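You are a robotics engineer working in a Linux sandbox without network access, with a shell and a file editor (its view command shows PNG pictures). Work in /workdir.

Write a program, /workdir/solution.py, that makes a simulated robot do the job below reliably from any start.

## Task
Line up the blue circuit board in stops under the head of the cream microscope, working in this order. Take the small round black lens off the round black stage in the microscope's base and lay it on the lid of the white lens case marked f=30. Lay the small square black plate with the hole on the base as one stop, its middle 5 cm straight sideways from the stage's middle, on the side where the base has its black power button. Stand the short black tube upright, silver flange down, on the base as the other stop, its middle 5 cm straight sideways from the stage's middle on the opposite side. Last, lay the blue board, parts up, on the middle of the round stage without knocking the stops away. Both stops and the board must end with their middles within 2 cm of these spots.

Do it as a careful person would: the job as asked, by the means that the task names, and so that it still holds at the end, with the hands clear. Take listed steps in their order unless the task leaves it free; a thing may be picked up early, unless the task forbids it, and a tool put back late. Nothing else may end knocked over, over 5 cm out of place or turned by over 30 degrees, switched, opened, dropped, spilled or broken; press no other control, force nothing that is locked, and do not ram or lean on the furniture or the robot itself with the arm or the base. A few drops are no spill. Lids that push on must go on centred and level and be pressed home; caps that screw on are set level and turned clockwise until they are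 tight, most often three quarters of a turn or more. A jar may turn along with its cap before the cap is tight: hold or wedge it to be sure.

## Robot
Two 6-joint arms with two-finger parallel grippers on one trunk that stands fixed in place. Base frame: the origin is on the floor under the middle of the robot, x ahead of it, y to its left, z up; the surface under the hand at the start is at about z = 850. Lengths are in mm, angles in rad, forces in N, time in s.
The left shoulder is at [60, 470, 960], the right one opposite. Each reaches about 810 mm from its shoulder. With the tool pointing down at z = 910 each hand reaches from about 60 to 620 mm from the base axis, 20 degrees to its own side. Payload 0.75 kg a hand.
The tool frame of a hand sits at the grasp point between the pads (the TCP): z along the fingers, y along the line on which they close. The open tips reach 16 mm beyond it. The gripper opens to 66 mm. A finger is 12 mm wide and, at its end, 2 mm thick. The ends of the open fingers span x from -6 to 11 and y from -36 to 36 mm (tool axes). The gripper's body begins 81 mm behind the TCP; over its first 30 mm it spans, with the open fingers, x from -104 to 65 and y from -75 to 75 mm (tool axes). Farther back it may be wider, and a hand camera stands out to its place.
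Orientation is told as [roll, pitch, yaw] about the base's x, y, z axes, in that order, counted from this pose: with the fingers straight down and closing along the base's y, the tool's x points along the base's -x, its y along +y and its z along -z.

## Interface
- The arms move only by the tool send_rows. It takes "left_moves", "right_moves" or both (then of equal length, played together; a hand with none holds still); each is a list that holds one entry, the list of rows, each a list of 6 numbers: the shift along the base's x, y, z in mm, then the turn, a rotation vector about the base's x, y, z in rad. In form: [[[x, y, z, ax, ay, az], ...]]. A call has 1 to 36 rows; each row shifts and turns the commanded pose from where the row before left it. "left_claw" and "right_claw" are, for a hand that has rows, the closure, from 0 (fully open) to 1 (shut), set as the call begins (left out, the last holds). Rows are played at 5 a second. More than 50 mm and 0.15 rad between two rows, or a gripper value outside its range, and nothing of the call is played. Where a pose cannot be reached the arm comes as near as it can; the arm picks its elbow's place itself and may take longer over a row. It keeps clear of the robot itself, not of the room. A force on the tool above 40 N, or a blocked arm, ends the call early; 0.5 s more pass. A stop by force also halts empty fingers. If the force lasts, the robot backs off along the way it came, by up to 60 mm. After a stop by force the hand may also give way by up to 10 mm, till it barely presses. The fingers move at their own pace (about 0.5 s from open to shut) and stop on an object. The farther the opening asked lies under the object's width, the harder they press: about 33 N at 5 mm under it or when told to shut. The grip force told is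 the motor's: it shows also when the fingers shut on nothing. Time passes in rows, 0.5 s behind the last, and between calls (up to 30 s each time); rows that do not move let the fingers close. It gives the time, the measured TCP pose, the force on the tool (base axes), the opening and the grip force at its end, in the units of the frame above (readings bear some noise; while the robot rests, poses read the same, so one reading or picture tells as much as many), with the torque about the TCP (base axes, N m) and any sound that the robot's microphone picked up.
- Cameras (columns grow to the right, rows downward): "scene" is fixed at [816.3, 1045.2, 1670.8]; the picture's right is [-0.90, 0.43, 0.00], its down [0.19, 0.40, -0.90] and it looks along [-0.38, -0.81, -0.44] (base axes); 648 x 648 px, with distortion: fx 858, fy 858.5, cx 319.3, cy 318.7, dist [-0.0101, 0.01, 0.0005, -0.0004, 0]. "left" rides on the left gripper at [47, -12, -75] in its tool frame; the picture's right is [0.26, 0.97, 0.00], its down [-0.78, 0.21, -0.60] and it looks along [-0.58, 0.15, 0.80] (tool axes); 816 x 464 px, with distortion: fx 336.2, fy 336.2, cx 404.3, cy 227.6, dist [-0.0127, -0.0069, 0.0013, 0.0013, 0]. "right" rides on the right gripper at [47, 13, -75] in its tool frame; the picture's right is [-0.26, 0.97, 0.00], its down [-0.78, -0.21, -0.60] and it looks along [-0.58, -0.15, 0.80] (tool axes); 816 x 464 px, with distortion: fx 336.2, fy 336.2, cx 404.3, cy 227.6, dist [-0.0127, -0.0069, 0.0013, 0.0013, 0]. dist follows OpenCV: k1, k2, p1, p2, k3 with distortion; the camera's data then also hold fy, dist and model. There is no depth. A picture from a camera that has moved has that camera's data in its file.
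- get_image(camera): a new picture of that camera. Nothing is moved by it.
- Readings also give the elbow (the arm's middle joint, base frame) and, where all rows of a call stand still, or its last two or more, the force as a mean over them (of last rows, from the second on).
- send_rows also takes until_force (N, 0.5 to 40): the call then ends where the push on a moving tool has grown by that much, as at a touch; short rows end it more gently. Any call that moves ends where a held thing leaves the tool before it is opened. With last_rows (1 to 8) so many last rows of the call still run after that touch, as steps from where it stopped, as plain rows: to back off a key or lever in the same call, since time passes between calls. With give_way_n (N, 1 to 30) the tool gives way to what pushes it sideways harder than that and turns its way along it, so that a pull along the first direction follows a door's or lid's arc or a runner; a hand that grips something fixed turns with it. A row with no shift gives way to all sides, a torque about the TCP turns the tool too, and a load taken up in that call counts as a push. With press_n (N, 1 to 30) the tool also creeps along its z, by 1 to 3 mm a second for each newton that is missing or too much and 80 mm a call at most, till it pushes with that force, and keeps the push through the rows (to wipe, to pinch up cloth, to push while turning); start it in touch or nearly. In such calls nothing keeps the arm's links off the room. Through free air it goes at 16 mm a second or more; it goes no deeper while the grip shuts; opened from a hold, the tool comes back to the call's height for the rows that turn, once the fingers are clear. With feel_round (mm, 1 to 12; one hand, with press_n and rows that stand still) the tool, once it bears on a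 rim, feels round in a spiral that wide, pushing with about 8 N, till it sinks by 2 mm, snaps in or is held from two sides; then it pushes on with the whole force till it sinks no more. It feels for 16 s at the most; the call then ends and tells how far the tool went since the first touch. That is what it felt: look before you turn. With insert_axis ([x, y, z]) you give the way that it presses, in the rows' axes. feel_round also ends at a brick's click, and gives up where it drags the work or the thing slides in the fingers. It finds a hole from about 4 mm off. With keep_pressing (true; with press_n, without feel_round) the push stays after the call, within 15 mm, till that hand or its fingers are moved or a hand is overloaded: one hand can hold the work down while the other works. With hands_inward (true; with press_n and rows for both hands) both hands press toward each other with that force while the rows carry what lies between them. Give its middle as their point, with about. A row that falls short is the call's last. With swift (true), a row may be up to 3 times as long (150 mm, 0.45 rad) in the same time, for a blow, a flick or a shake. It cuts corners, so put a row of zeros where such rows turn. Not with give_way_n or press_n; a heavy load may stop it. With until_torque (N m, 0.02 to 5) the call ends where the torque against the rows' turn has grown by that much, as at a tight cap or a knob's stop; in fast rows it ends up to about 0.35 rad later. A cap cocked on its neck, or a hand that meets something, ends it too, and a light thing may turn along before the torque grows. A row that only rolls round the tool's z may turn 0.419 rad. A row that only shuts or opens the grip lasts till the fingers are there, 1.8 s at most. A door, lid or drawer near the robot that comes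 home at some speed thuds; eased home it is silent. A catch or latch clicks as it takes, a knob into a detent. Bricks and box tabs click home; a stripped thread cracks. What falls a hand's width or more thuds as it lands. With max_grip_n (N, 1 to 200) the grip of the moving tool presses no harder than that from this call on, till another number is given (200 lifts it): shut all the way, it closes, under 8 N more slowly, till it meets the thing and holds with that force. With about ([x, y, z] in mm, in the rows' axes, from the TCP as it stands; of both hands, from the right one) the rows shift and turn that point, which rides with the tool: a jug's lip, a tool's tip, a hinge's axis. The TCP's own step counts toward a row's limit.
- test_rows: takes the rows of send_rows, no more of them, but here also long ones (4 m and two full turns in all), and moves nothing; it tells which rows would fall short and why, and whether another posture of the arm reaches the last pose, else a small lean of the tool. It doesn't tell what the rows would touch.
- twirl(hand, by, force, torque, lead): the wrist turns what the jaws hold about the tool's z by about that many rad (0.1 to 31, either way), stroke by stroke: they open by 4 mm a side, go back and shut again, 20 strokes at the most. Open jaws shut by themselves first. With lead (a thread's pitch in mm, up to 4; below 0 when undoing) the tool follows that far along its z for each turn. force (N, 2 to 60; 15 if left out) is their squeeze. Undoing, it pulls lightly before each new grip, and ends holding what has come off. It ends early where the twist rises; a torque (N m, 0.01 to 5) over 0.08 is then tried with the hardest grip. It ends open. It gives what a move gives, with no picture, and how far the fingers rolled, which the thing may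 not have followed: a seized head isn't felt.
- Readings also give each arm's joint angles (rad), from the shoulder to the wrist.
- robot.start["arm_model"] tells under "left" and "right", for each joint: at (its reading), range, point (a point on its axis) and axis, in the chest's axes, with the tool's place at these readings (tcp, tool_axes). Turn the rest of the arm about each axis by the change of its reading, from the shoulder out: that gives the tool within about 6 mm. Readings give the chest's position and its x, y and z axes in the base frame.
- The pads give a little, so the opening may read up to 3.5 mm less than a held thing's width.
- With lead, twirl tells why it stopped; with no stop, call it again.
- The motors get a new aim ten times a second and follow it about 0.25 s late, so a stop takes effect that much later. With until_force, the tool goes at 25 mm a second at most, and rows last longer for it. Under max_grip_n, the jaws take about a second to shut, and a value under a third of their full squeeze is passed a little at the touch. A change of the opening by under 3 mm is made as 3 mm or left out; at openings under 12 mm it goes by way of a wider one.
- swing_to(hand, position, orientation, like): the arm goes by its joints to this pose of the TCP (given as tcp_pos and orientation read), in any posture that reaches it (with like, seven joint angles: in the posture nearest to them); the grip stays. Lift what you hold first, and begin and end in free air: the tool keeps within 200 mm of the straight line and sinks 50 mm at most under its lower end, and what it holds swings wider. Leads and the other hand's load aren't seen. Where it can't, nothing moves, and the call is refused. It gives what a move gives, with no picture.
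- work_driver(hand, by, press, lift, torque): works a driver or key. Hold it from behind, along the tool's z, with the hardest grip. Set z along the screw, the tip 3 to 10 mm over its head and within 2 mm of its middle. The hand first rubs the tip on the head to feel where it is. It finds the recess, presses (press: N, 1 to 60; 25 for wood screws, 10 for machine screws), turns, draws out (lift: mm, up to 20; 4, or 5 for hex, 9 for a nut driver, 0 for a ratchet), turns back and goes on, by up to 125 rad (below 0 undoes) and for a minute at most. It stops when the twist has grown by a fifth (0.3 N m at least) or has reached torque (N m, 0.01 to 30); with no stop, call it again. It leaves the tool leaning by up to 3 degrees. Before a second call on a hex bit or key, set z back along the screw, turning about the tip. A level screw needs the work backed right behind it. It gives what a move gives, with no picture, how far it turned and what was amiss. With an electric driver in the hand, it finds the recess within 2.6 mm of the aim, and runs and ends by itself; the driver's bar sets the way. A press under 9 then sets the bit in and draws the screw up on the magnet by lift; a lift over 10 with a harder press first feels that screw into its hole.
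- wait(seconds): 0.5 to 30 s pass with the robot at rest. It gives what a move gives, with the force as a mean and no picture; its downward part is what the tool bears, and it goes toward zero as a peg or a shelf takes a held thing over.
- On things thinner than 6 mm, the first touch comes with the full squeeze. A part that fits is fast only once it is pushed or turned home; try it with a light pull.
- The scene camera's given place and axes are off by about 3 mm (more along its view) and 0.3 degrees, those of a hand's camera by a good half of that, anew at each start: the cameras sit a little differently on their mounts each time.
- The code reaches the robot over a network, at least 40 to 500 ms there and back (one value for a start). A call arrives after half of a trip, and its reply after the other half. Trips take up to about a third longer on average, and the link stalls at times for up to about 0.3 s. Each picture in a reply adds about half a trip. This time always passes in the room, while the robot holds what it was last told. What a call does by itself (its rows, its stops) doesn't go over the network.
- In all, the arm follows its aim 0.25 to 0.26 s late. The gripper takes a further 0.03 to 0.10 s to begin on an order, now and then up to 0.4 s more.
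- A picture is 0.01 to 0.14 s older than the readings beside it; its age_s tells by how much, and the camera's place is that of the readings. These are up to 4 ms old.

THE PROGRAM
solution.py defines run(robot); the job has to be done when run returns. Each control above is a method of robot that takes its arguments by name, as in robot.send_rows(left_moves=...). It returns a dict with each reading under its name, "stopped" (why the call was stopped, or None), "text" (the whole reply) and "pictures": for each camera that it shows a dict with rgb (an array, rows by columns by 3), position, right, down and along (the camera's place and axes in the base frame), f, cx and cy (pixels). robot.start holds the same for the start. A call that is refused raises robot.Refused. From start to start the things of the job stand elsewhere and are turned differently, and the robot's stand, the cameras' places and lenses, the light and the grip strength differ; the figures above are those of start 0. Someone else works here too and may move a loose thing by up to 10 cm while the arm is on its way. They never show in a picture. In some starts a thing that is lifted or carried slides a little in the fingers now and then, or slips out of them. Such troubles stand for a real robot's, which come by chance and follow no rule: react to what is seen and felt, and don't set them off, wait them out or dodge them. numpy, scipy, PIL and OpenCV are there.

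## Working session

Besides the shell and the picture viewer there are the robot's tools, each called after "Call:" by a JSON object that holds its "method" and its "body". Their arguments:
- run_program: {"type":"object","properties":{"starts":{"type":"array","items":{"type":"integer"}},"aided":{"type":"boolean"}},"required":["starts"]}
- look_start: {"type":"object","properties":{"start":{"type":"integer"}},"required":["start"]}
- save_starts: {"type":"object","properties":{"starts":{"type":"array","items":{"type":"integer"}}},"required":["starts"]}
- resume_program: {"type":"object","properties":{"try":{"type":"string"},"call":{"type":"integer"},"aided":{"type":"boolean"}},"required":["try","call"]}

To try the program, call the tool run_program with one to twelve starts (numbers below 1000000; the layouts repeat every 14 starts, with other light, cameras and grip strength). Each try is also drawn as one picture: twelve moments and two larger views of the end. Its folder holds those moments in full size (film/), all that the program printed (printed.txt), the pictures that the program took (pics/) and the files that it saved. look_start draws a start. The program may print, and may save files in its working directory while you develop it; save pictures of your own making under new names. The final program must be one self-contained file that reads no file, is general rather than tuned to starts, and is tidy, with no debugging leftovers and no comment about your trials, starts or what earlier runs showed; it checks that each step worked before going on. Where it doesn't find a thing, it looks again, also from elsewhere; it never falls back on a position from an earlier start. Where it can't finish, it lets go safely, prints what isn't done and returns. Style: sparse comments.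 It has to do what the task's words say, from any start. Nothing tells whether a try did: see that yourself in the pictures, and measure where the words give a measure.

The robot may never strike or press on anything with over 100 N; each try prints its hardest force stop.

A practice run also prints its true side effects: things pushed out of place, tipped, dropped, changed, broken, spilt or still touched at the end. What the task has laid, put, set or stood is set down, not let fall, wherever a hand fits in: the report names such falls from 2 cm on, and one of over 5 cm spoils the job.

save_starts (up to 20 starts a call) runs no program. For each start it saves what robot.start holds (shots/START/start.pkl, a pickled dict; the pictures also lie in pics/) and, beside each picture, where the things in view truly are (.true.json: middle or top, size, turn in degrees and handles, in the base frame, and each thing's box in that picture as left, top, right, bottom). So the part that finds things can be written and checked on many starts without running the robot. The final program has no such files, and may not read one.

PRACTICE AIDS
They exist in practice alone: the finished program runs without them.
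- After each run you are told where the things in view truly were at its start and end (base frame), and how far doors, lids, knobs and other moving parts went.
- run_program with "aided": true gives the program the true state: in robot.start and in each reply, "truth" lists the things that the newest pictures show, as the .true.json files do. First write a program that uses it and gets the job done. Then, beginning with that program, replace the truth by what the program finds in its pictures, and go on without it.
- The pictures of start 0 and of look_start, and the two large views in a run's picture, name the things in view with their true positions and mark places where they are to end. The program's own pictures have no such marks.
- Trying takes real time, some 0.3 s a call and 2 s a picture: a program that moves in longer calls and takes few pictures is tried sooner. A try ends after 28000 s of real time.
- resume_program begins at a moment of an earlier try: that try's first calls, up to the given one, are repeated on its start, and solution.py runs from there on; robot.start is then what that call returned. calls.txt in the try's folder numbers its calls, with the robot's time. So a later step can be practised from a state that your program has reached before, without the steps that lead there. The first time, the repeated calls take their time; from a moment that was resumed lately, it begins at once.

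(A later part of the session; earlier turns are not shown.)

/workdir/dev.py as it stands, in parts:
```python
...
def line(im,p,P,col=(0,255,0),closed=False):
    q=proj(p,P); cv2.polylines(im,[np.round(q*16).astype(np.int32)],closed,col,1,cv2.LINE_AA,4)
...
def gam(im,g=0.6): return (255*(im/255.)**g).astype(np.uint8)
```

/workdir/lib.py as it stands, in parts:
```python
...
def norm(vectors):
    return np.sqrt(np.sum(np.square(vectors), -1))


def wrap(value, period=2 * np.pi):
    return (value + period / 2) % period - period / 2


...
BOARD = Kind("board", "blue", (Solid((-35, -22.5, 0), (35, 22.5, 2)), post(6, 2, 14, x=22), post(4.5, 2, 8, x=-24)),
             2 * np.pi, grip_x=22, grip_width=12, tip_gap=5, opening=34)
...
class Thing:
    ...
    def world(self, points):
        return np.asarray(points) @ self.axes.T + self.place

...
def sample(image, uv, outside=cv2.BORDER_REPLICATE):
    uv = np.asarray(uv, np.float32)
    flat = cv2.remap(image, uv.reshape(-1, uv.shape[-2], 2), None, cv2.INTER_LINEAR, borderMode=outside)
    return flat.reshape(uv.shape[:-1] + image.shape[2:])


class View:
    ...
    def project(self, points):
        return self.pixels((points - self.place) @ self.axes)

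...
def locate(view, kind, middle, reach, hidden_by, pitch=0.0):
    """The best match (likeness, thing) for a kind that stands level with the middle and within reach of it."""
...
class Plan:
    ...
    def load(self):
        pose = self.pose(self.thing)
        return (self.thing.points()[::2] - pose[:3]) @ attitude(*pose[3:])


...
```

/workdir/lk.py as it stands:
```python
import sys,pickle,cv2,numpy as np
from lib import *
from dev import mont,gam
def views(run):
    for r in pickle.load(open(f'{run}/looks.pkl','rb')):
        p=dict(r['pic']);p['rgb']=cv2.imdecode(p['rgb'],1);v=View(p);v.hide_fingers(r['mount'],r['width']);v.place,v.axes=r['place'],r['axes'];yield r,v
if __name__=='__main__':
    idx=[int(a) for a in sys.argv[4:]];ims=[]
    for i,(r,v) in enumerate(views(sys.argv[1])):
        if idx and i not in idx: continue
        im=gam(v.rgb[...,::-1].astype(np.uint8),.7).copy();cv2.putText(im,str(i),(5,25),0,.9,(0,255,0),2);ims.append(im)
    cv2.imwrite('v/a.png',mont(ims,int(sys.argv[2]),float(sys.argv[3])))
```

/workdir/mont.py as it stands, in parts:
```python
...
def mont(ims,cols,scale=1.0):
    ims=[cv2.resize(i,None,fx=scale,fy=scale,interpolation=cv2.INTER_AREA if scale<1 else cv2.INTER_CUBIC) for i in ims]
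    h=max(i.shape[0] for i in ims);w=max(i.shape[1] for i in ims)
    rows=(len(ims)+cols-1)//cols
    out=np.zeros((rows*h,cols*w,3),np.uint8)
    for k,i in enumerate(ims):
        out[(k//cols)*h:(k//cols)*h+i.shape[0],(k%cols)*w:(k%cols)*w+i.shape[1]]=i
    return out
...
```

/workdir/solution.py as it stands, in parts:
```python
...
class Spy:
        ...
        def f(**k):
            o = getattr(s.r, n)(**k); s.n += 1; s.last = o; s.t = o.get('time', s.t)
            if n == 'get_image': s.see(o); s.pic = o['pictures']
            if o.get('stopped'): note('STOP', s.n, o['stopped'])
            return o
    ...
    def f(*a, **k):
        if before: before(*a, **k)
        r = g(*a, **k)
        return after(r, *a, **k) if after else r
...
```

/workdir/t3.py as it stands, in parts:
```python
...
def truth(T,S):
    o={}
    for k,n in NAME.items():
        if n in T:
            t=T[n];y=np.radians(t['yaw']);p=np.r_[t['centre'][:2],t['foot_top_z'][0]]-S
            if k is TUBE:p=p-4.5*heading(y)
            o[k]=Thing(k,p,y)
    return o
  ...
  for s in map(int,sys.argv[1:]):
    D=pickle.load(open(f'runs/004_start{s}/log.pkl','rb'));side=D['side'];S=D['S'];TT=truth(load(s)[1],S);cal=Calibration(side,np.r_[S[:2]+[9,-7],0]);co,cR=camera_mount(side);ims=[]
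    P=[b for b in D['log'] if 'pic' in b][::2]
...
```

```bash
cd /workdir && cut -c1-170 runs/007_start5/events.txt | tail -n +22; python lk.py runs/007_start5 3 .7 6 7 8 9 10 11 12 13 14 15
```

```text
  go 15 t37 pace 4 miss [ 0.3 -0.1 -0.2] [-0.   0.4 -0.6 -0.1  0.4 -0.3] F [2. 2. 4.] bend 0.62 w 51.9
  go 16 t39 pace 4 miss [ 0.9 -1.   0.6] [-0.   0.1 -0.1 -0.5  0.1  0. ] F [-14. -12.   3.] bend 0.63 w 51.9
  go 17 t40 pace 4 miss [-0.3  0.5  1.2] [-0.  -0.1 -0.2  0.3  0.1 -0.1] F [24. 22. -0.] bend 0.63 w 51.9
  go 18 t42 pace 4 miss [-0.  -0.8  0.8] [-0.1 -0.2  0.2 -0.  -0.   0.1] F [2. 2. 5.] bend 0.63 w 51.9
  grip 19 0 -> 28.2 32.7
  go 20 t48 pace 10 miss [-0.1  0.5 -3.3] [ 0.   0.6 -0.5  0.2  0.3 -0.4] F [19. 19. -2.] bend 1.02 w 28.2
  go 21 t52 pace 18 miss [-0.7  0.7  2.6] [ 0.1 -0.5  0.5 -0.2 -0.3  0.6] F [-12. -31.  -3.] bend 0.60 w 28.2
 look 5 call 22 r cam [-207.  221.  122.] grid  w 28.2
  go 23 t55 pace 10 miss [1.7 0.9 1.9] [-0.2  0.1 -0.7  0.2  0.1 -0.2] F [2. 7. 5.] bend 0.69 w 28.2
  go 24 t57 pace 4 miss [0.7 1.2 0.1] [-0.   0.2 -0.5  0.1 -0.  -0.3] F [11. 25. -3.] bend 0.69 w 28.2
  go 25 t59 pace 4 miss [-0.1  0.   2.1] [ 0.1 -0.3  0.3 -0.4 -0.  -0. ] F [2. 8. 7.] bend 0.70 w 28.2
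  grip 26 52 -> 52.2 0.1
  go 27 t64 pace 10 miss [-0.3  0.3 -1. ] [ 0.  -0.1  0.4  0.1 -0.3  0. ] F [ 8. 18. -3.] bend 0.59 w 52.2
  grip 28 66.0 -> 66.0 0.1
 look 6 call 29 r cam [-223.  231.  111.] grid  w 66.0
   see lens [-169.5  213.3  -41. ] 0 err [0.5 0.3 0. ] 0
PLAN plate right m12.0 tilt 40 az 4>-10 [-157.8   81.2  -62. ] > [ 0. 52.  0.]
  go 30 t70 pace 30 miss [-0.3 -0.1 -3.7] [ 0.   0.4  0.1 -0.1 -0.2 -0.3] F [ 8. 14. -4.] bend 1.77 w 66.0
 look 7 call 31 r cam [-198.   67.   90.] grid  w 66.0
   see plate [-158.9   81.4  -62. ] 4 err [-0.9  0.4  0. ] 0
  grip 32 60 -> 60.0 0.1
  go 33 t75 pace 10 miss [1.3 0.8 3.8] [-0.1 -0.4 -0.1 -0.2 -0.2  0.2] F [-10. -12.   3.] bend 1.76 w 60.0
  go 34 t77 pace 4 miss [-1.  -0.4 -1.5] [ 0.1  0.1  0.1 -0.   0.   0.2] F [3. 2. 5.] bend 1.76 w 60.0
  go 35 t79 pace 4 miss [-0.   0.4  0.6] [ 0.  -0.1 -0.   0.1 -0.1 -0.1] F [2. 4. 6.] bend 1.76 w 60.0
  go 36 t81 pace 4 miss [ 0.8 -0.2  1.4] [-0.1 -0.2 -0.  -0.1 -0.1  0.1] F [0. 3. 9.] bend 1.77 w 60.0
  go 37 t83 pace 4 miss [ 0.8 -0.1  1.3] [-0.1 -0.1 -0.  -0.1 -0.  -0. ] F [ 0. -3.  5.] bend 1.77 w 60.3
  go 38 t84 pace 4 miss [ 0.8 -0.1  1.3] [-0.1 -0.1 -0.1  0.2 -0.  -0.4] F [ 1. -2.  5.] bend 1.77 w 60.3
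  go 39 t86 pace 4 miss [ 0.7 -0.1  1.2] [-0.  -0.1  0.1 -0.7 -0.1  0.5] F [2. 3. 9.] bend 1.77 w 60.3
  go 40 t88 pace 4 miss [0.6 0.2 1.3] [ 0.  -0.1 -0.1 -0.3  0.2  0.4] F [ -8. -12.   6.] bend 1.77 w 59.7
  grip 41 0 -> 38.7 32.7
  go 42 t93 pace 10 miss [-1.3 -0.2 -5.8] [-0.   0.6 -0.1  0.9  0.1 -0.7] F [  0.  -2. -10.] bend 1.68 w 38.7
  go 43 t96 pace 18 miss [0.3 1.  1.4] [ 0.  -0.1  0.1 -0.2 -0.3  0.1] F [-13. -13.  -0.] bend 1.38 w 38.7
 look 8 call 44 r cam [-92.  44. 123.] grid stage w 38.7
  go 45 t99 pace 10 miss [-1.2 -0.6  1.4] [ 0.  -0.4  0.5 -0.1 -0.2  0.1] F [-17. -14.  -1.] bend 1.11 w 38.7
  go 46 t101 pace 4 miss [-0.7 -0.4  0.9] [ 0.  -0.3  0.3 -0.1 -0.1  0.2] F [-16. -14.  -1.] bend 1.11 w 38.7
  go 47 t103 pace 4 miss [ 1.8 -0.7  3.4] [-0.  -0.  -0.4 -0.5  0.4  0.1] F [ 5.  6. 10.] bend 1.13 w 38.7
  grip 48 60 -> 59.4 0.0
  go 49 t108 pace 10 miss [ 0.8  0.6 -2.6] [ 0.1  0.7 -0.7 -0.   0.6 -0.1] F [17. 15. -2.] bend 1.22 w 59.7
  grip 50 66.0 -> 65.7 0.0
 look 9 call 51 r cam [-67.  53. 142.] grid stage w 65.7
   see plate [ 2.4 52.4  0. ] 80 err [1.4 0.4 0. ] 0
PLAN tube right m12.0 tilt 30 az 115>30 [-201.7  -56.   -62. ] > [  0. -52.   0.]
  go 53 t121 pace 30 miss [0.  0.1 0.8] [-0.2  0.  -0.   0.4  0.2 -0.2] F [2. 1. 4.] bend 1.63 w 65.7
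 look 10 call 54 r cam [-180.  -74.  107.] grid  w 65.7
   see tube [-201.2  -56.9  -62. ] 85 err [ 1.1 -0.4  0. ] -1
  grip 55 52 -> 51.9 0.1
  go 56 t126 pace 10 miss [ 0.4  0.  -0.2] [-0.1  0.2 -0.2  0.1  0.3 -0.2] F [5. 0. 6.] bend 1.72 w 51.9
  go 57 t128 pace 4 miss [-0.4 -1.   0.6] [ 0.  -0.3  0.2 -0.3 -0.2  0.2] F [4. 0. 6.] bend 1.72 w 51.9
  go 58 t130 pace 4 miss [ 0.2  0.7 -1.8] [ 0.1  0.4 -0.1 -0.  -0.   0.1] F [4. 1. 6.] bend 1.73 w 51.9
  go 59 t132 pace 4 miss [-1.2 -0.1 -2. ] [-0.1  0.2  0.3  0.3 -0.2 -0.6] F [16.  4. -5.] bend 1.73 w 51.9
  go 60 t134 pace 4 miss [-0.1 -0.7 -0.4] [ 0.   0.1 -0.1 -0.3  0.2  0.4] F [ -2.  -1. -10.] bend 1.73 w 51.9
  grip 61 0 -> 23.4 32.9
  go 62 t139 pace 10 miss [-0.5  0.2 -0.3] [ 0.1  0.1 -0.1 -0.1  0.2  0.1] F [ 4.  1. -6.] bend 1.61 w 23.4
  go 63 t146 pace 18 miss [-0.1 -0.3  2.1] [ 0.1 -0.2 -0.2 -0.4  0.3  0.1] F [-12.  -5.  -2.] bend 1.59 w 23.4
 look 11 call 64 r cam [-69. -65. 139.] grid  w 23.4
  go 65 t149 pace 10 miss [-0.6  0.3 -0.8] [0.  0.  0.1 0.1 0.  0. ] F [-20.  -6.  -4.] bend 1.30 w 23.4
  go 66 t151 pace 4 miss [ 1.2 -0.7  1.8] [-0.1 -0.  -0.2  0.   0.1 -0. ] F [7. 2. 9.] bend 1.32 w 23.1
  grip 67 52 -> 52.2 0.0
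  go 68 t156 pace 10 miss [-0.4 -1.1 -3.1] [-0.1  0.1  0.4  0.1 -0.2 -0.1] F [ -1.   0. -10.] bend 1.30 w 52.2
  grip 69 66.0 -> 66.0 0.0
 look 12 call 70 r cam [-16. -77. 167.] grid  w 66.0
   see tube [  0.9 -51.9   0. ] 4 err [0.4 0.4 0. ] 0
PLAN board right m7.3 tilt 43 az 35>35 [-133.  -299.8  -62. ] > [0. 0. 0.]
  go 71 t163 pace 30 miss [-0.   0.3 -1.3] [ 0.   0.3 -0.1 -0.2  0.1  0.1] F [13. -7. -4.] bend 2.05 w 66.0
 look 13 call 72 r cam [-187. -334.   92.] grid  w 66.0
   see board [-131.8 -298.   -62. ] 0 err [1.2 1.  0. ] -180
  grip 73 34 -> 33.9 0.0
  go 74 t168 pace 10 miss [-0.4 -0.5  0.5] [-0.1 -0.2  0.3  0.4 -0.3 -0.4] F [ 2. -3.  6.] bend 2.07 w 33.9
  go 75 t170 pace 4 miss [-0.4 -0.3 -0.3] [ 0.  -0.  -0.  -0.3 -0.   0.1] F [ 0. -2.  6.] bend 2.08 w 33.9
  go 76 t172 pace 4 miss [ 0.3 -0.1  1.2] [-0.  -0.2 -0.1 -0.1  0.1  0.5] F [-0. -2.  8.] bend 2.08 w 33.9
  go 77 t174 pace 4 miss [ 0.4 -0.   0.8] [-0.  -0.1 -0.   0.1  0.1  0.1] F [-4.  2.  9.] bend 2.08 w 33.9
  grip 78 0 -> 10.5 32.3
  go 79 t179 pace 10 miss [ 0.2  0.5 -3.4] [-0.   0.7 -0.   0.3  0.2 -0.6] F [  0.   2. -11.] bend 1.99 w 10.5
  go 80 t185 pace 18 miss [-0.  -0.   0.8] [-0.2 -0.  -0.1  0.9  0.4 -1.1] F [-13.  -6.  -0.] bend 1.80 w 10.5
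 look 14 call 81 r cam [-107.  -26.  126.] grid  w 10.5
  go 82 t189 pace 10 miss [-0.9 -0.3  1.9] [ 0.1 -0.4  0.4 -0.7 -0.5  0.9] F [-16.  -6.  -2.] bend 1.54 w 10.5
  go 83 t190 pace 4 miss [ 1.3  0.1 -1.1] [-0.2  0.4 -0.4  0.6  0.3 -0.7] F [-16.  -5.   0.] bend 1.54 w 10.5
  go 84 t192 pace 4 miss [-0.9 -1.2 -3.4] [ 0.   0.2  0.3 -0.5 -0.2  0.3] F [18.  6. -3.] bend 1.54 w 10.5
  go 85 t194 pace 4 miss [ 0.6 -0.1  0.3] [ 0.1  0.1 -0.2 -0.9  0.1  0.8] F [-4. -2. -9.] bend 1.54 w 10.5
  go 86 t196 pace 4 miss [ 1.  -0.   3.3] [-0.  -0.2 -0.1  0.1 -0.1 -0.1] F [3. 1. 7.] bend 1.56 w 10.5
  grip 87 34 -> 34.5 0.5
  go 88 t201 pace 10 miss [ 0.4  0.3 -1.8] [-0.1  0.3 -0.1  0.7  0.2 -1.2] F [16.  6. -4.] bend 1.68 w 34.5
  grip 89 66.0 -> 66.0 0.0
 look 15 call 90 r cam [-73. -51. 145.] grid stage w 66.0
   see board [ 4.6 -4.5  0. ] 4 err [1.6 0.5 0. ] 180
  go 91 t210 pace 30 miss [ 1.  -1.5 -2.9] [-0.4  0.3  0.4 -0.1 -0.2 -0.5] F [  2.   2. -11.] bend 1.60 w 66.0
```

View /workdir/v/a.png

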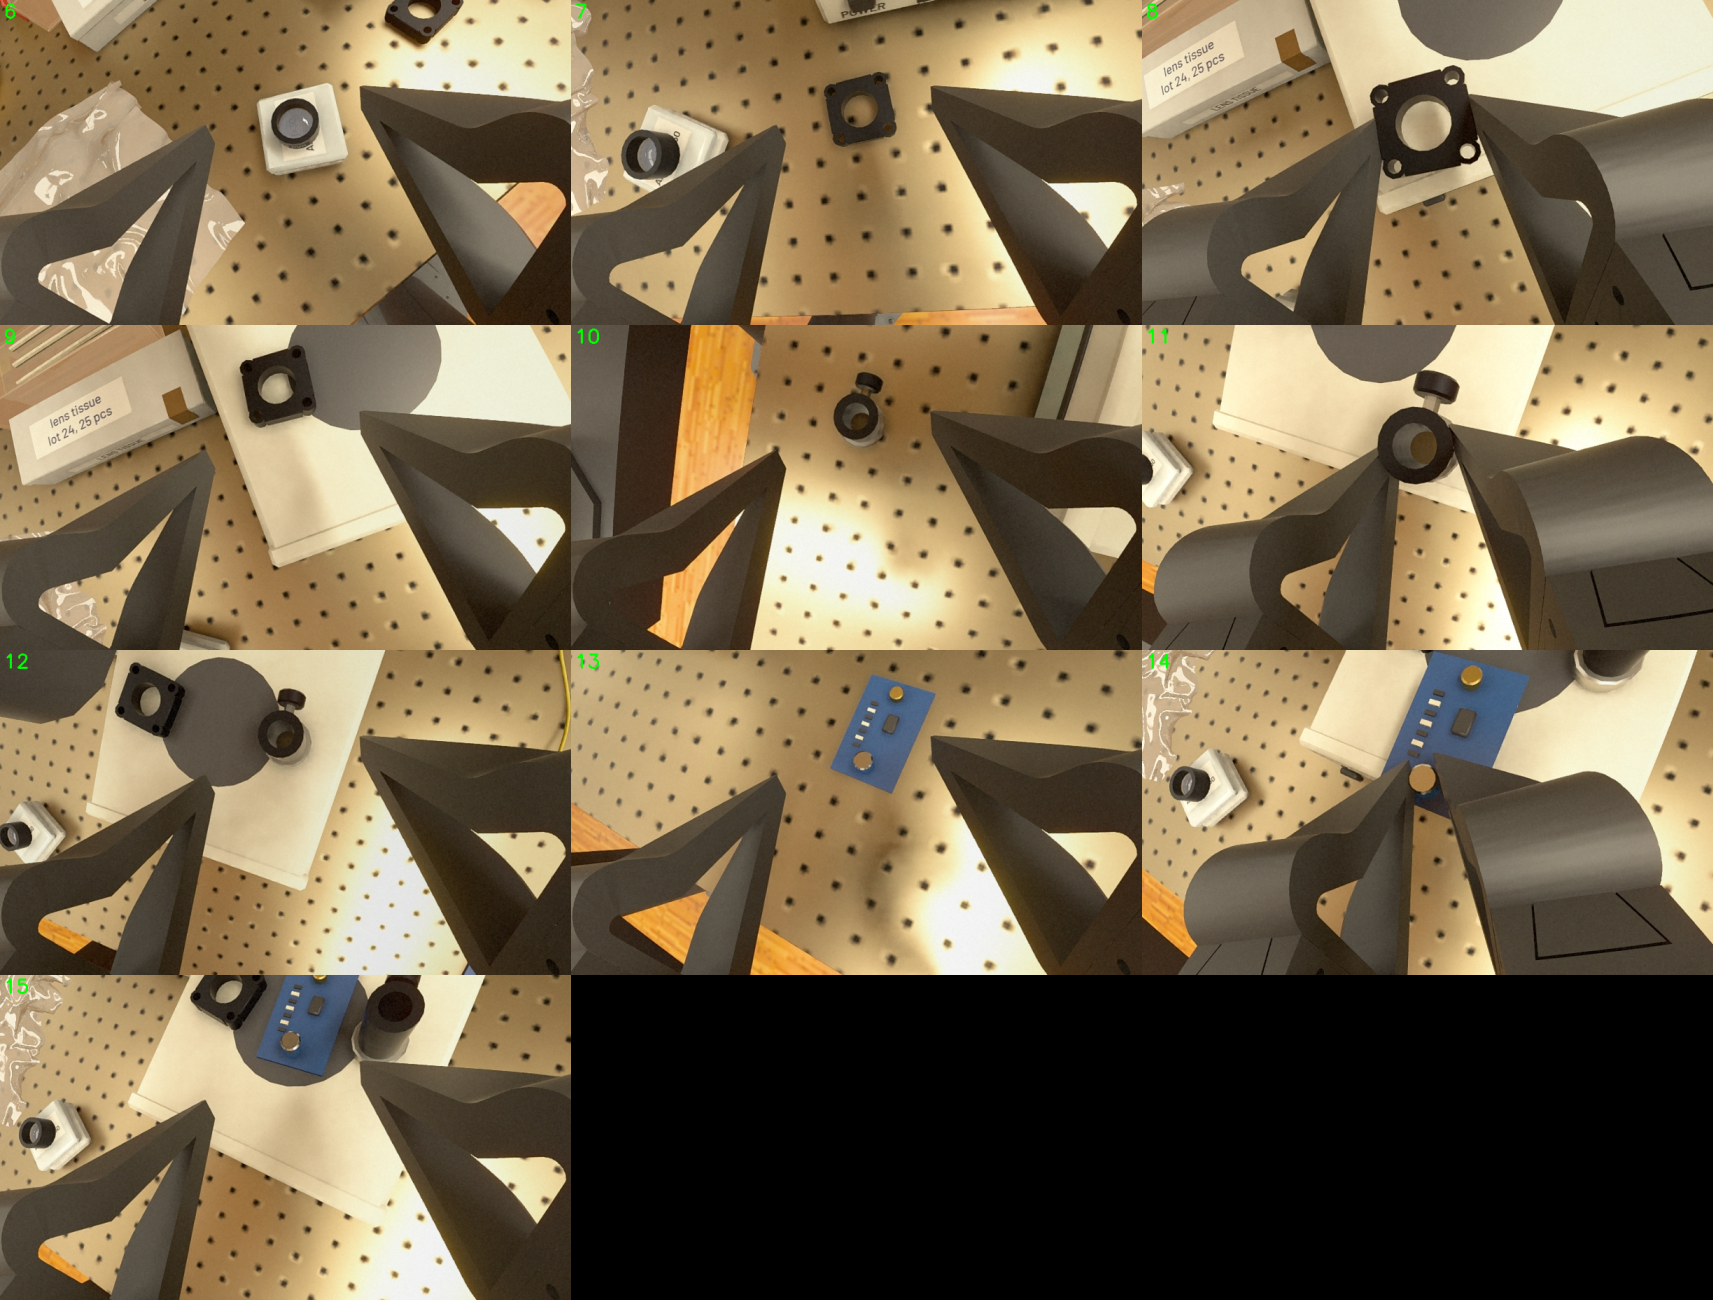

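```bash
cd /workdir && head -22 runs/007_start5/events.txt | cut -c1-150 | grep -v " go "; python - <<'E'
from lk import *
from t3 import truth
np.set_printoptions(precision=2,suppress=True,linewidth=200)
for s in(0,7,12,6):
    D=pickle.load(open(f'runs/004_start{s}/log.pkl','rb'));B=np.array([(b['q'][2]-.1974,norm(np.array(b['F']))) for b in D['log']])
    print(s,[(lo,round(float(B[(B[:,0]>lo)&(B[:,0]<hi),1].max(initial=0)))) for lo,hi in zip([.3,.5,.6,.7,.8,1,1.3,1.6],[.5,.6,.7,.8,1,1.3,1.6,3])])
ims=[]
for i,(r,v) in enumerate(views('runs/007_start5')):
    if i in(13,15):
        t=truth(r['truth'],np.array(r['stage']['top']))[BOARD];sc,f=locate(v,BOARD,t.place,20,[]);f=replace(f,yaw=t.yaw+wrap(f.yaw-t.yaw,np.pi))
        for z in(2,8,14):
            X,Y=np.meshgrid(np.arange(-40,40,.16),np.arange(-28,28,.16));im=gam(sample(v.rgb,v.project(f.world(np.stack([X,Y,X*0+z],-1))))[...,::-1].astype(np.uint8),.7).copy()
            for x in range(-40,40,10):cv2.line(im,(int((x+40)/.16),0),(int((x+40)/.16),400),(0,255*(x==0),255),1)
            for y in range(-20,30,10):cv2.line(im,(0,int((y+28)/.16)),(500,int((y+28)/.16)),(0,255*(y==0),255),1)
            ims.append(im)
cv2.imwrite('v/a.png',mont(ims,3))
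E
```

```text
 look 0 call 4 r cam [-161.  -95.  159.] grid stage w 66.0
   see tube [-201.7  -56.   -62. ] 85 err [0.6 0.5 0. ] -1
   see lens [0.2 0.7 0. ] 0 err [0.2 0.7 0. ] 0
 look 1 call 6 r cam [-186.  -66.  302.] grid stage w 66.0
   see plate [-157.8   81.2  -62. ] 4 err [0.2 0.2 0. ] 0
 look 2 call 8 r cam [-249.   91.  217.] grid stage w 66.0
   see lens case [-168.5  213.6  -62. ] 60 err [0.5 0.6 0. ] 0
 look 3 call 10 r cam [-252.  -97.  224.] grid stage w 66.0
   see board [-133.  -299.8  -62. ] 0 err [-0.  -0.8  0. ] -180
PLAN lens right m3.5 tilt 49 az -55>-30 [0.2 0.7 0. ] > [-168.5  213.6  -41. ]
 look 4 call 12 r cam [-56.  59. 142.] grid stage w 66.0
   MISS lens [0.2 0.7 0. ] 125 [0. 0. 0.]
  grip 13 52 -> 51.9 0.0
0 [(0.3, 0), (0.5, 0), (0.6, 29), (0.7, 30), (0.8, 0), (1, 0), (1.3, 16), (1.6, 15)]
7 [(0.3, 0), (0.5, 0), (0.6, 0), (0.7, 30), (0.8, 24), (1, 26), (1.3, 20), (1.6, 18)]
12 [(0.3, 0), (0.5, 0), (0.6, 28), (0.7, 29), (0.8, 28), (1, 21), (1.3, 16), (1.6, 16)]
6 [(0.3, 0), (0.5, 28), (0.6, 31), (0.7, 29), (0.8, 27), (1, 20), (1.3, 19), (1.6, 0)]
```

View /workdir/v/a.png

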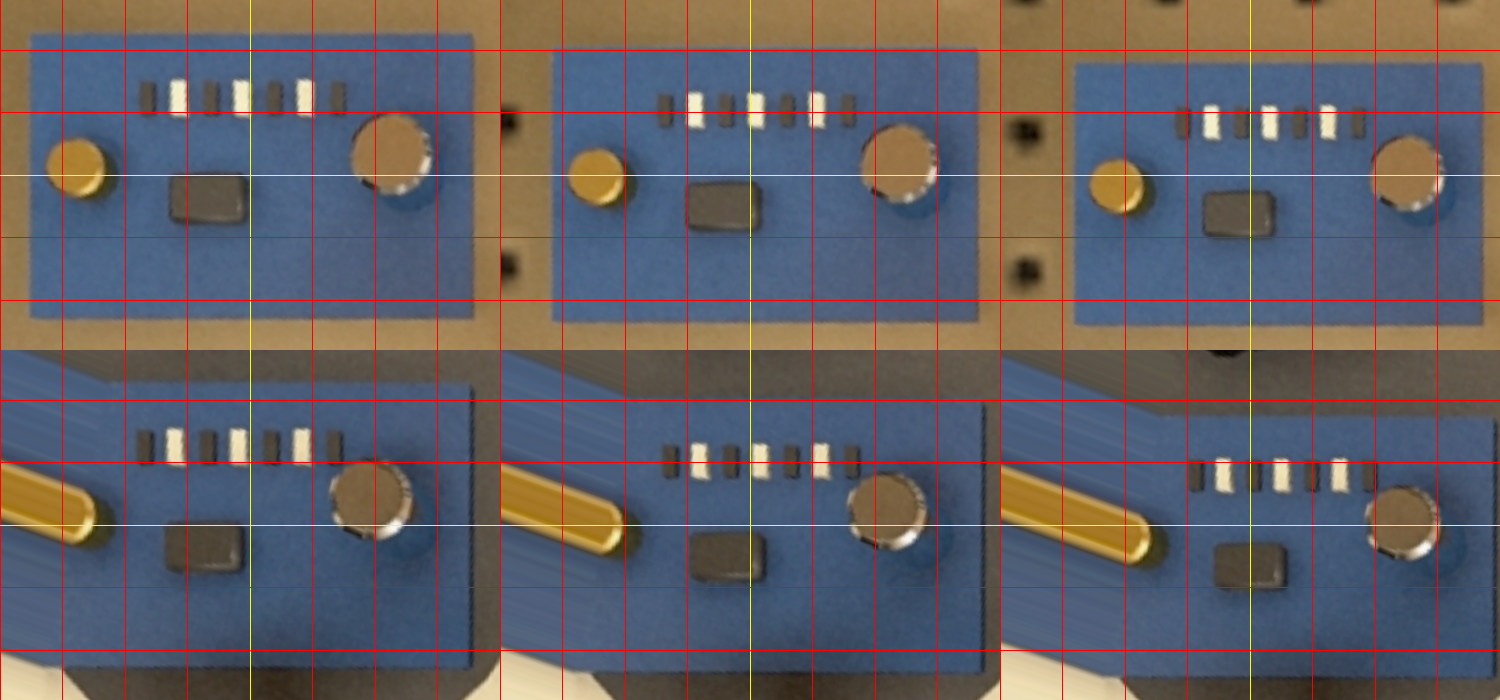

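```bash
cd /workdir && ls && cat mk.sh && wc -l src/*.py && cat src/a_base.py src/b_kin.py src/c_room.py
```

```text
dev.py
f1.py
f2.py
g0.py
g1.py
hook.py
k1.py
k2.py
k3.py
k4.py
k5.py
k6.py
kin0.py
lib.py
lk.py
m1.py
m2.py
m3.py
m4.py
m5.py
m6.py
mk.sh
mont.py
old
p1.py
p2.py
p3.py
pics
probe_common.py
runs
shots
solution.py
src
start0
t1.py
t2.py
t3.py
tab.py
v
vis0.py
#!/bin/sh
cd /workdir && cat src/*.py > lib.py
case "$1" in
 dev) cat lib.py hook.py > solution.py;;
 cheat) cat lib.py hook.py | sed 's/^CHEAT = False/CHEAT = True/' > solution.py;;
 final) cp lib.py solution.py;;
esac
  105 src/a_base.py
   85 src/b_kin.py
   64 src/c_room.py
   96 src/d_view.py
  118 src/e_fit.py
  115 src/f_find.py
   66 src/g_cal.py
  155 src/h_arm.py
  284 src/i_plan.py
  242 src/j_job.py
 1330 total
"""Lines up the circuit board between two stops on the microscope's stage.

Lengths are in mm. The working frame has the base's axes and its origin in the middle of the stage.
The holes of the optical table tell where a hand's camera truly is: that corrects the arm's
readings and places the things, whose outlines are fitted to the pictures.
"""
from dataclasses import dataclass, replace
from itertools import product

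import cv2
import numpy as np
from scipy.ndimage import gaussian_filter1d
from scipy.optimize import least_squares
from scipy.sparse.csgraph import dijkstra
from scipy.spatial import cKDTree
from scipy.spatial.transform import Rotation

TABLE = -62.0
STAGE_HEIGHT = 850.0 - TABLE
STAGE_RADIUS = 44.0
HOLE_PITCH = 25.0
OPEN = 66.0
UP = np.array([0.0, 0.0, 1.0])


class Trouble(Exception):
    """A step did not work; it may be tried again."""


# ---------------------------------------------------------------- geometry

def rotation(vector):
    return cv2.Rodrigues(np.asarray(vector, float))[0]


def rotvec(R):
    return Rotation.from_matrix(R).as_rotvec()


def about(axis, angle):
    angle = np.asarray(angle, float)
    i, j = (axis + 1) % 3, (axis + 2) % 3
    R = np.zeros(angle.shape + (3, 3))
    R[..., axis, axis] = 1
    R[..., i, i] = R[..., j, j] = np.cos(angle)
    R[..., j, i] = np.sin(angle)
    R[..., i, j] = -np.sin(angle)
    return R


def back(R):
    return np.swapaxes(R, -1, -2)


def squared_up(R):
    u, _, vt = np.linalg.svd(R)
    return u @ vt


def norm(vectors):
    return np.sqrt(np.sum(np.square(vectors), -1))


def wrap(value, period=2 * np.pi):
    return (value + period / 2) % period - period / 2


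def heading(angle):
    return about(2, angle)[..., 0]


def lattice(*axes):
    return np.array(list(product(*axes)), float)


class Solid:
    """A box whose edges along one axis are rounded; with the full radius, a cylinder."""

    def __init__(self, lo, hi, radius=0.0, axis=2):
        self.middle, self.half = np.add(hi, lo) / 2, np.subtract(hi, lo) / 2
        self.radius, self.axis = radius, axis
        a = np.radians(np.arange(0, 91, 18)) if radius else np.zeros(1)
        half = np.roll(self.half, 2 - axis)
        corner = np.c_[half[:2] + radius * (np.c_[np.cos(a), np.sin(a)] - 1), np.full(len(a), half[2])]
        points = (lattice(*[(1, -1)] * 3)[:, None] * corner).reshape(-1, 3)
        self.points = np.unique(np.roll(points, axis - 2, 1).round(3), axis=0) + self.middle

    def gap(self, points):
        u, v, w = (np.abs(points[..., k % 3] - self.middle[k % 3]) - self.half[k % 3]
                   for k in range(self.axis + 1, self.axis + 4))
        return corner_gap(corner_gap(u + self.radius, v + self.radius) - self.radius, w)


def corner_gap(a, b):
    return np.sqrt(np.maximum(a, 0) ** 2 + np.maximum(b, 0) ** 2) + np.minimum(np.maximum(a, b), 0)


def post(radius, bottom, top, x=0.0, y=0.0):
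    return Solid((x - radius, y - radius, bottom), (x + radius, y + radius, top), radius)


def gap_to(solids, points):
    return np.min([solid.gap(points) for solid in solids], 0)


# ---------------------------------------------------------------- arm and hand

UPPER_ARM, ELBOW_BEND, FOREARM, HAND = 305.94, 0.1974, 300.0, 199.7
LOWEST = np.array([-3.054, -1.815, 0.035, -3.054, 0.0, -3.054])
HIGHEST = np.array([3.054, 1.222, 3.107, 3.054, 2.199, 3.054])
PARKED = np.array([0.0, -0.6, 1.8, 0.0, 1.85, 0.0])
SIDE = {"left": 1.0, "right": -1.0}
SHOULDER = {side: np.array([60.0, 470.0 * s, 960.0]) for side, s in SIDE.items()}
TIPS = np.array([[9.06, 0.0, 15.58], [-0.44, 0.0, 13.89]])


def forward(shoulder, q):
    """TCP, tool axes, wrist and elbow at the joint angles q (any leading shape)."""
    waist = about(2, q[..., 0])
    elbow = shoulder + UPPER_ARM * (waist @ about(1, q[..., 1] + ELBOW_BEND))[..., 2]
    forearm = waist @ about(1, q[..., 1] + q[..., 2])
    wrist = elbow + FOREARM * forearm[..., 2]
    R = forearm @ about(2, q[..., 3]) @ about(1, q[..., 4]) @ about(2, q[..., 5])
    return wrist + HAND * R[..., 2], R, wrist, elbow


def inverse(shoulder, p, R):
    """Joint angles with the elbow up and the wrist bent one way; NaN where out of reach."""
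    w = p - HAND * R[..., 2] - shoulder
    cos = ((w * w).sum(-1) - UPPER_ARM ** 2 - FOREARM ** 2) / (2 * UPPER_ARM * FOREARM)
    bend = np.arccos(np.where(np.abs(cos) <= 1, cos, np.nan))
    waist = np.arctan2(w[..., 1], w[..., 0])
    lift = (np.arctan2(norm(w[..., :2]), w[..., 2])
            - np.arctan2(FOREARM * np.sin(bend), UPPER_ARM + FOREARM * np.cos(bend)))
    M = back(about(2, waist) @ about(1, lift + bend)) @ R
    return np.stack([waist, lift - ELBOW_BEND, bend + ELBOW_BEND, np.arctan2(M[..., 1, 2], M[..., 0, 2]),
                     np.arccos(np.clip(M[..., 2, 2], -1, 1)), np.arctan2(M[..., 2, 1], -M[..., 2, 0])], -1)


def joint_room(q):
    """How far the joints are from their stops, a straight elbow and a straight wrist."""
    room = np.minimum(q - LOWEST - [0, 0, 0.42, 0, 0.12, 0], HIGHEST - q).min(-1)
    return np.nan_to_num(room, nan=-1.0)


def weight_torques(q):
    """Rough torque (N m) of the arm's own weight on each joint."""
    p, R, wrist, elbow = forward(np.zeros(3), q)
    forearm = about(2, q[..., 0]) @ about(1, q[..., 1] + q[..., 2])
    masses = [(0.8, 0.8 * elbow), (0.8, 0.4 * elbow + 0.6 * wrist), (0.85, p + R @ [-15, 0, -105])]
    joints = [(UP, 0, 0), (forearm[..., 1], 0, 0), (forearm[..., 1], elbow, 1), (forearm[..., 2], wrist, 2),
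              ((forearm @ about(2, q[..., 3]))[..., 1], wrist, 2), (R[..., 2], wrist, 2)]
    return np.stack([sum(-0.00981 * m * np.cross(axis, at - point)[..., 2] for m, at in masses[first:])
                     for axis, point, first in joints], -1)


def attitude(azimuth, tilt):
    """Tool axes: the camera on the side of the azimuth, the fingers leaning that way by tilt."""
    return about(2, azimuth) @ about(1, -np.asarray(tilt)) @ np.diag([1.0, -1.0, -1.0])


def camera_mount(side):
    s = SIDE[side]
    axes = [[0.2561 * s, -0.7759, -0.5766], [0.9667, 0.2056 * s, 0.1527 * s], [0.0, -0.5965, 0.8026]]
    return np.array([47.15, -12.43 * s, -75.45]), squared_up(np.array(axes))


def finger_points(width):
    """Points on the two fingers, in tool axes."""
    sections = [(15.6, 9, 9, -0.5, 1.5), (14, -0.4, -0.4, -0.5, 1.5), (2, -5, 12, 0, 6.5), (-12, -10, 14.5, 1, 13),
                (-28, -16, 17.5, 2, 20.5), (-46, -22, 21, 4, 28)]
    one = np.vstack([lattice({x0, x1}, (y0, y1), [z]) for z, x0, x1, y0, y1 in sections]) + [0, width / 2, 0]
    return one, one * [1, -1, 1]


def hand_balls(side, width):
    """Balls (x, y, z, radius; tool axes) that outline the fingers, then the gripper and what is mounted on it."""
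    place, axes = camera_mount(side)
    camera = lattice((-8, 8), (-8, 8), (-17, -1)) @ axes.T + place
    block = lattice(np.linspace(-23, 23, 4), np.linspace(-23.5, 23.5, 4), (-14, 14)) @ about(1, 0.436).T
    rail = lattice((-30, 30), np.linspace(-75, 75, 9), (-72, -98))
    rail[np.abs(rail[:, 1]) > 60, 0] *= 0.72
    sharp = np.vstack([*finger_points(width), camera, block + [-87.5, 0, -113.5], rail])
    return np.vstack([np.c_[sharp, np.zeros(len(sharp))],
                      [[-48, 0, -110, 18], [0, 0, -120, 34], [0, 0, -155, 40], [0, 0, -195, 44]]])


FINGER_BALLS = 2 * len(finger_points(OPEN)[0])


# ---------------------------------------------------------------- the bench and the things

BASE = Solid((-102, -95, -80), (160, 95, 0))
FLOOR = [BASE, Solid((-2000, -2000, -500), (2000, 2000, TABLE))]
UPPER_WORKS = [post(23, 113, 170), Solid((-27, -37, 157), (100, 37, 253)), Solid((30, -52, 175), (70, 52, 220)),
               Solid((102, -48, 0), (155, 48, 272)), Solid((-40, -47, 240), (30, 47, 295)),
               Solid((-75, -52, 275), (-10, 52, 355))]
GEAR = [Solid((-108, -85, -50), (-100, 85, -18)), Solid((36, 100, -80), (125, 320, -32)),
        Solid((120, 100, -80), (400, 420, 10)), Solid((10, -400, -80), (70, -240, -44)),
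        Solid((-35, -850, -80), (300, -495, 150)), Solid((190, -2000, 60), (600, 2000, 900))]
BENCH = Solid((-290, -900, -80), (130, 480, 80))


@dataclass(frozen=True, eq=False)
class Kind:
    name: str
    colour: str
    solids: tuple
    period: float
    grip_x: float = 0.0
    grip_width: float = 0.0
    tip_gap: float = 0.0
    opening: float = OPEN
    hole: float = 0.0
    coloured: int = 1

    @property
    def height(self):
        return max(solid.points[:, 2].max() for solid in self.solids)


LENS = Kind("lens", "black", (post(14.5, 0, 13),), 0, grip_width=29, tip_gap=3, opening=52)
CASE = Kind("lens case", "white", (Solid((-27.5, -27.5, 0), (27.5, 27.5, 21), 4),), np.pi / 2)
PLATE = Kind("plate", "black", (Solid((-20, -20, 0), (20, 20, 9), 4),), np.pi / 2,
             grip_width=40, tip_gap=2, opening=60, hole=11.5)
TUBE = Kind("tube", "black", (post(12.5, 6, 38), Solid((18, -7, 21), (24.5, 7, 35), 7, axis=0), post(15.5, 0, 6)),
            2 * np.pi, grip_width=25, tip_gap=14, opening=52, coloured=2)
BOARD = Kind("board", "blue", (Solid((-35, -22.5, 0), (35, 22.5, 2)), post(6, 2, 14, x=22), post(4.5, 2, 8, x=-24)),
             2 * np.pi, grip_x=22, grip_width=12, tip_gap=5, opening=34)
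STAGE = Kind("stage", "black", (post(STAGE_RADIUS, 0, 0),), 0)


@dataclass(frozen=True, eq=False)
class Thing:
    """A thing where it is: the middle of its foot, its heading, and how far it is pitched over."""
    kind: Kind
    place: np.ndarray
    yaw: float = 0.0
    pitch: float = 0.0

    @property
    def axes(self):
        return about(2, self.yaw) @ about(1, self.pitch)

    def world(self, points):
        return np.asarray(points) @ self.axes.T + self.place

    def points(self):
        return self.world(np.vstack([solid.points for solid in self.kind.solids]))

    def gap(self, points):
        return gap_to(self.kind.solids, (points - self.place) @ self.axes)
```

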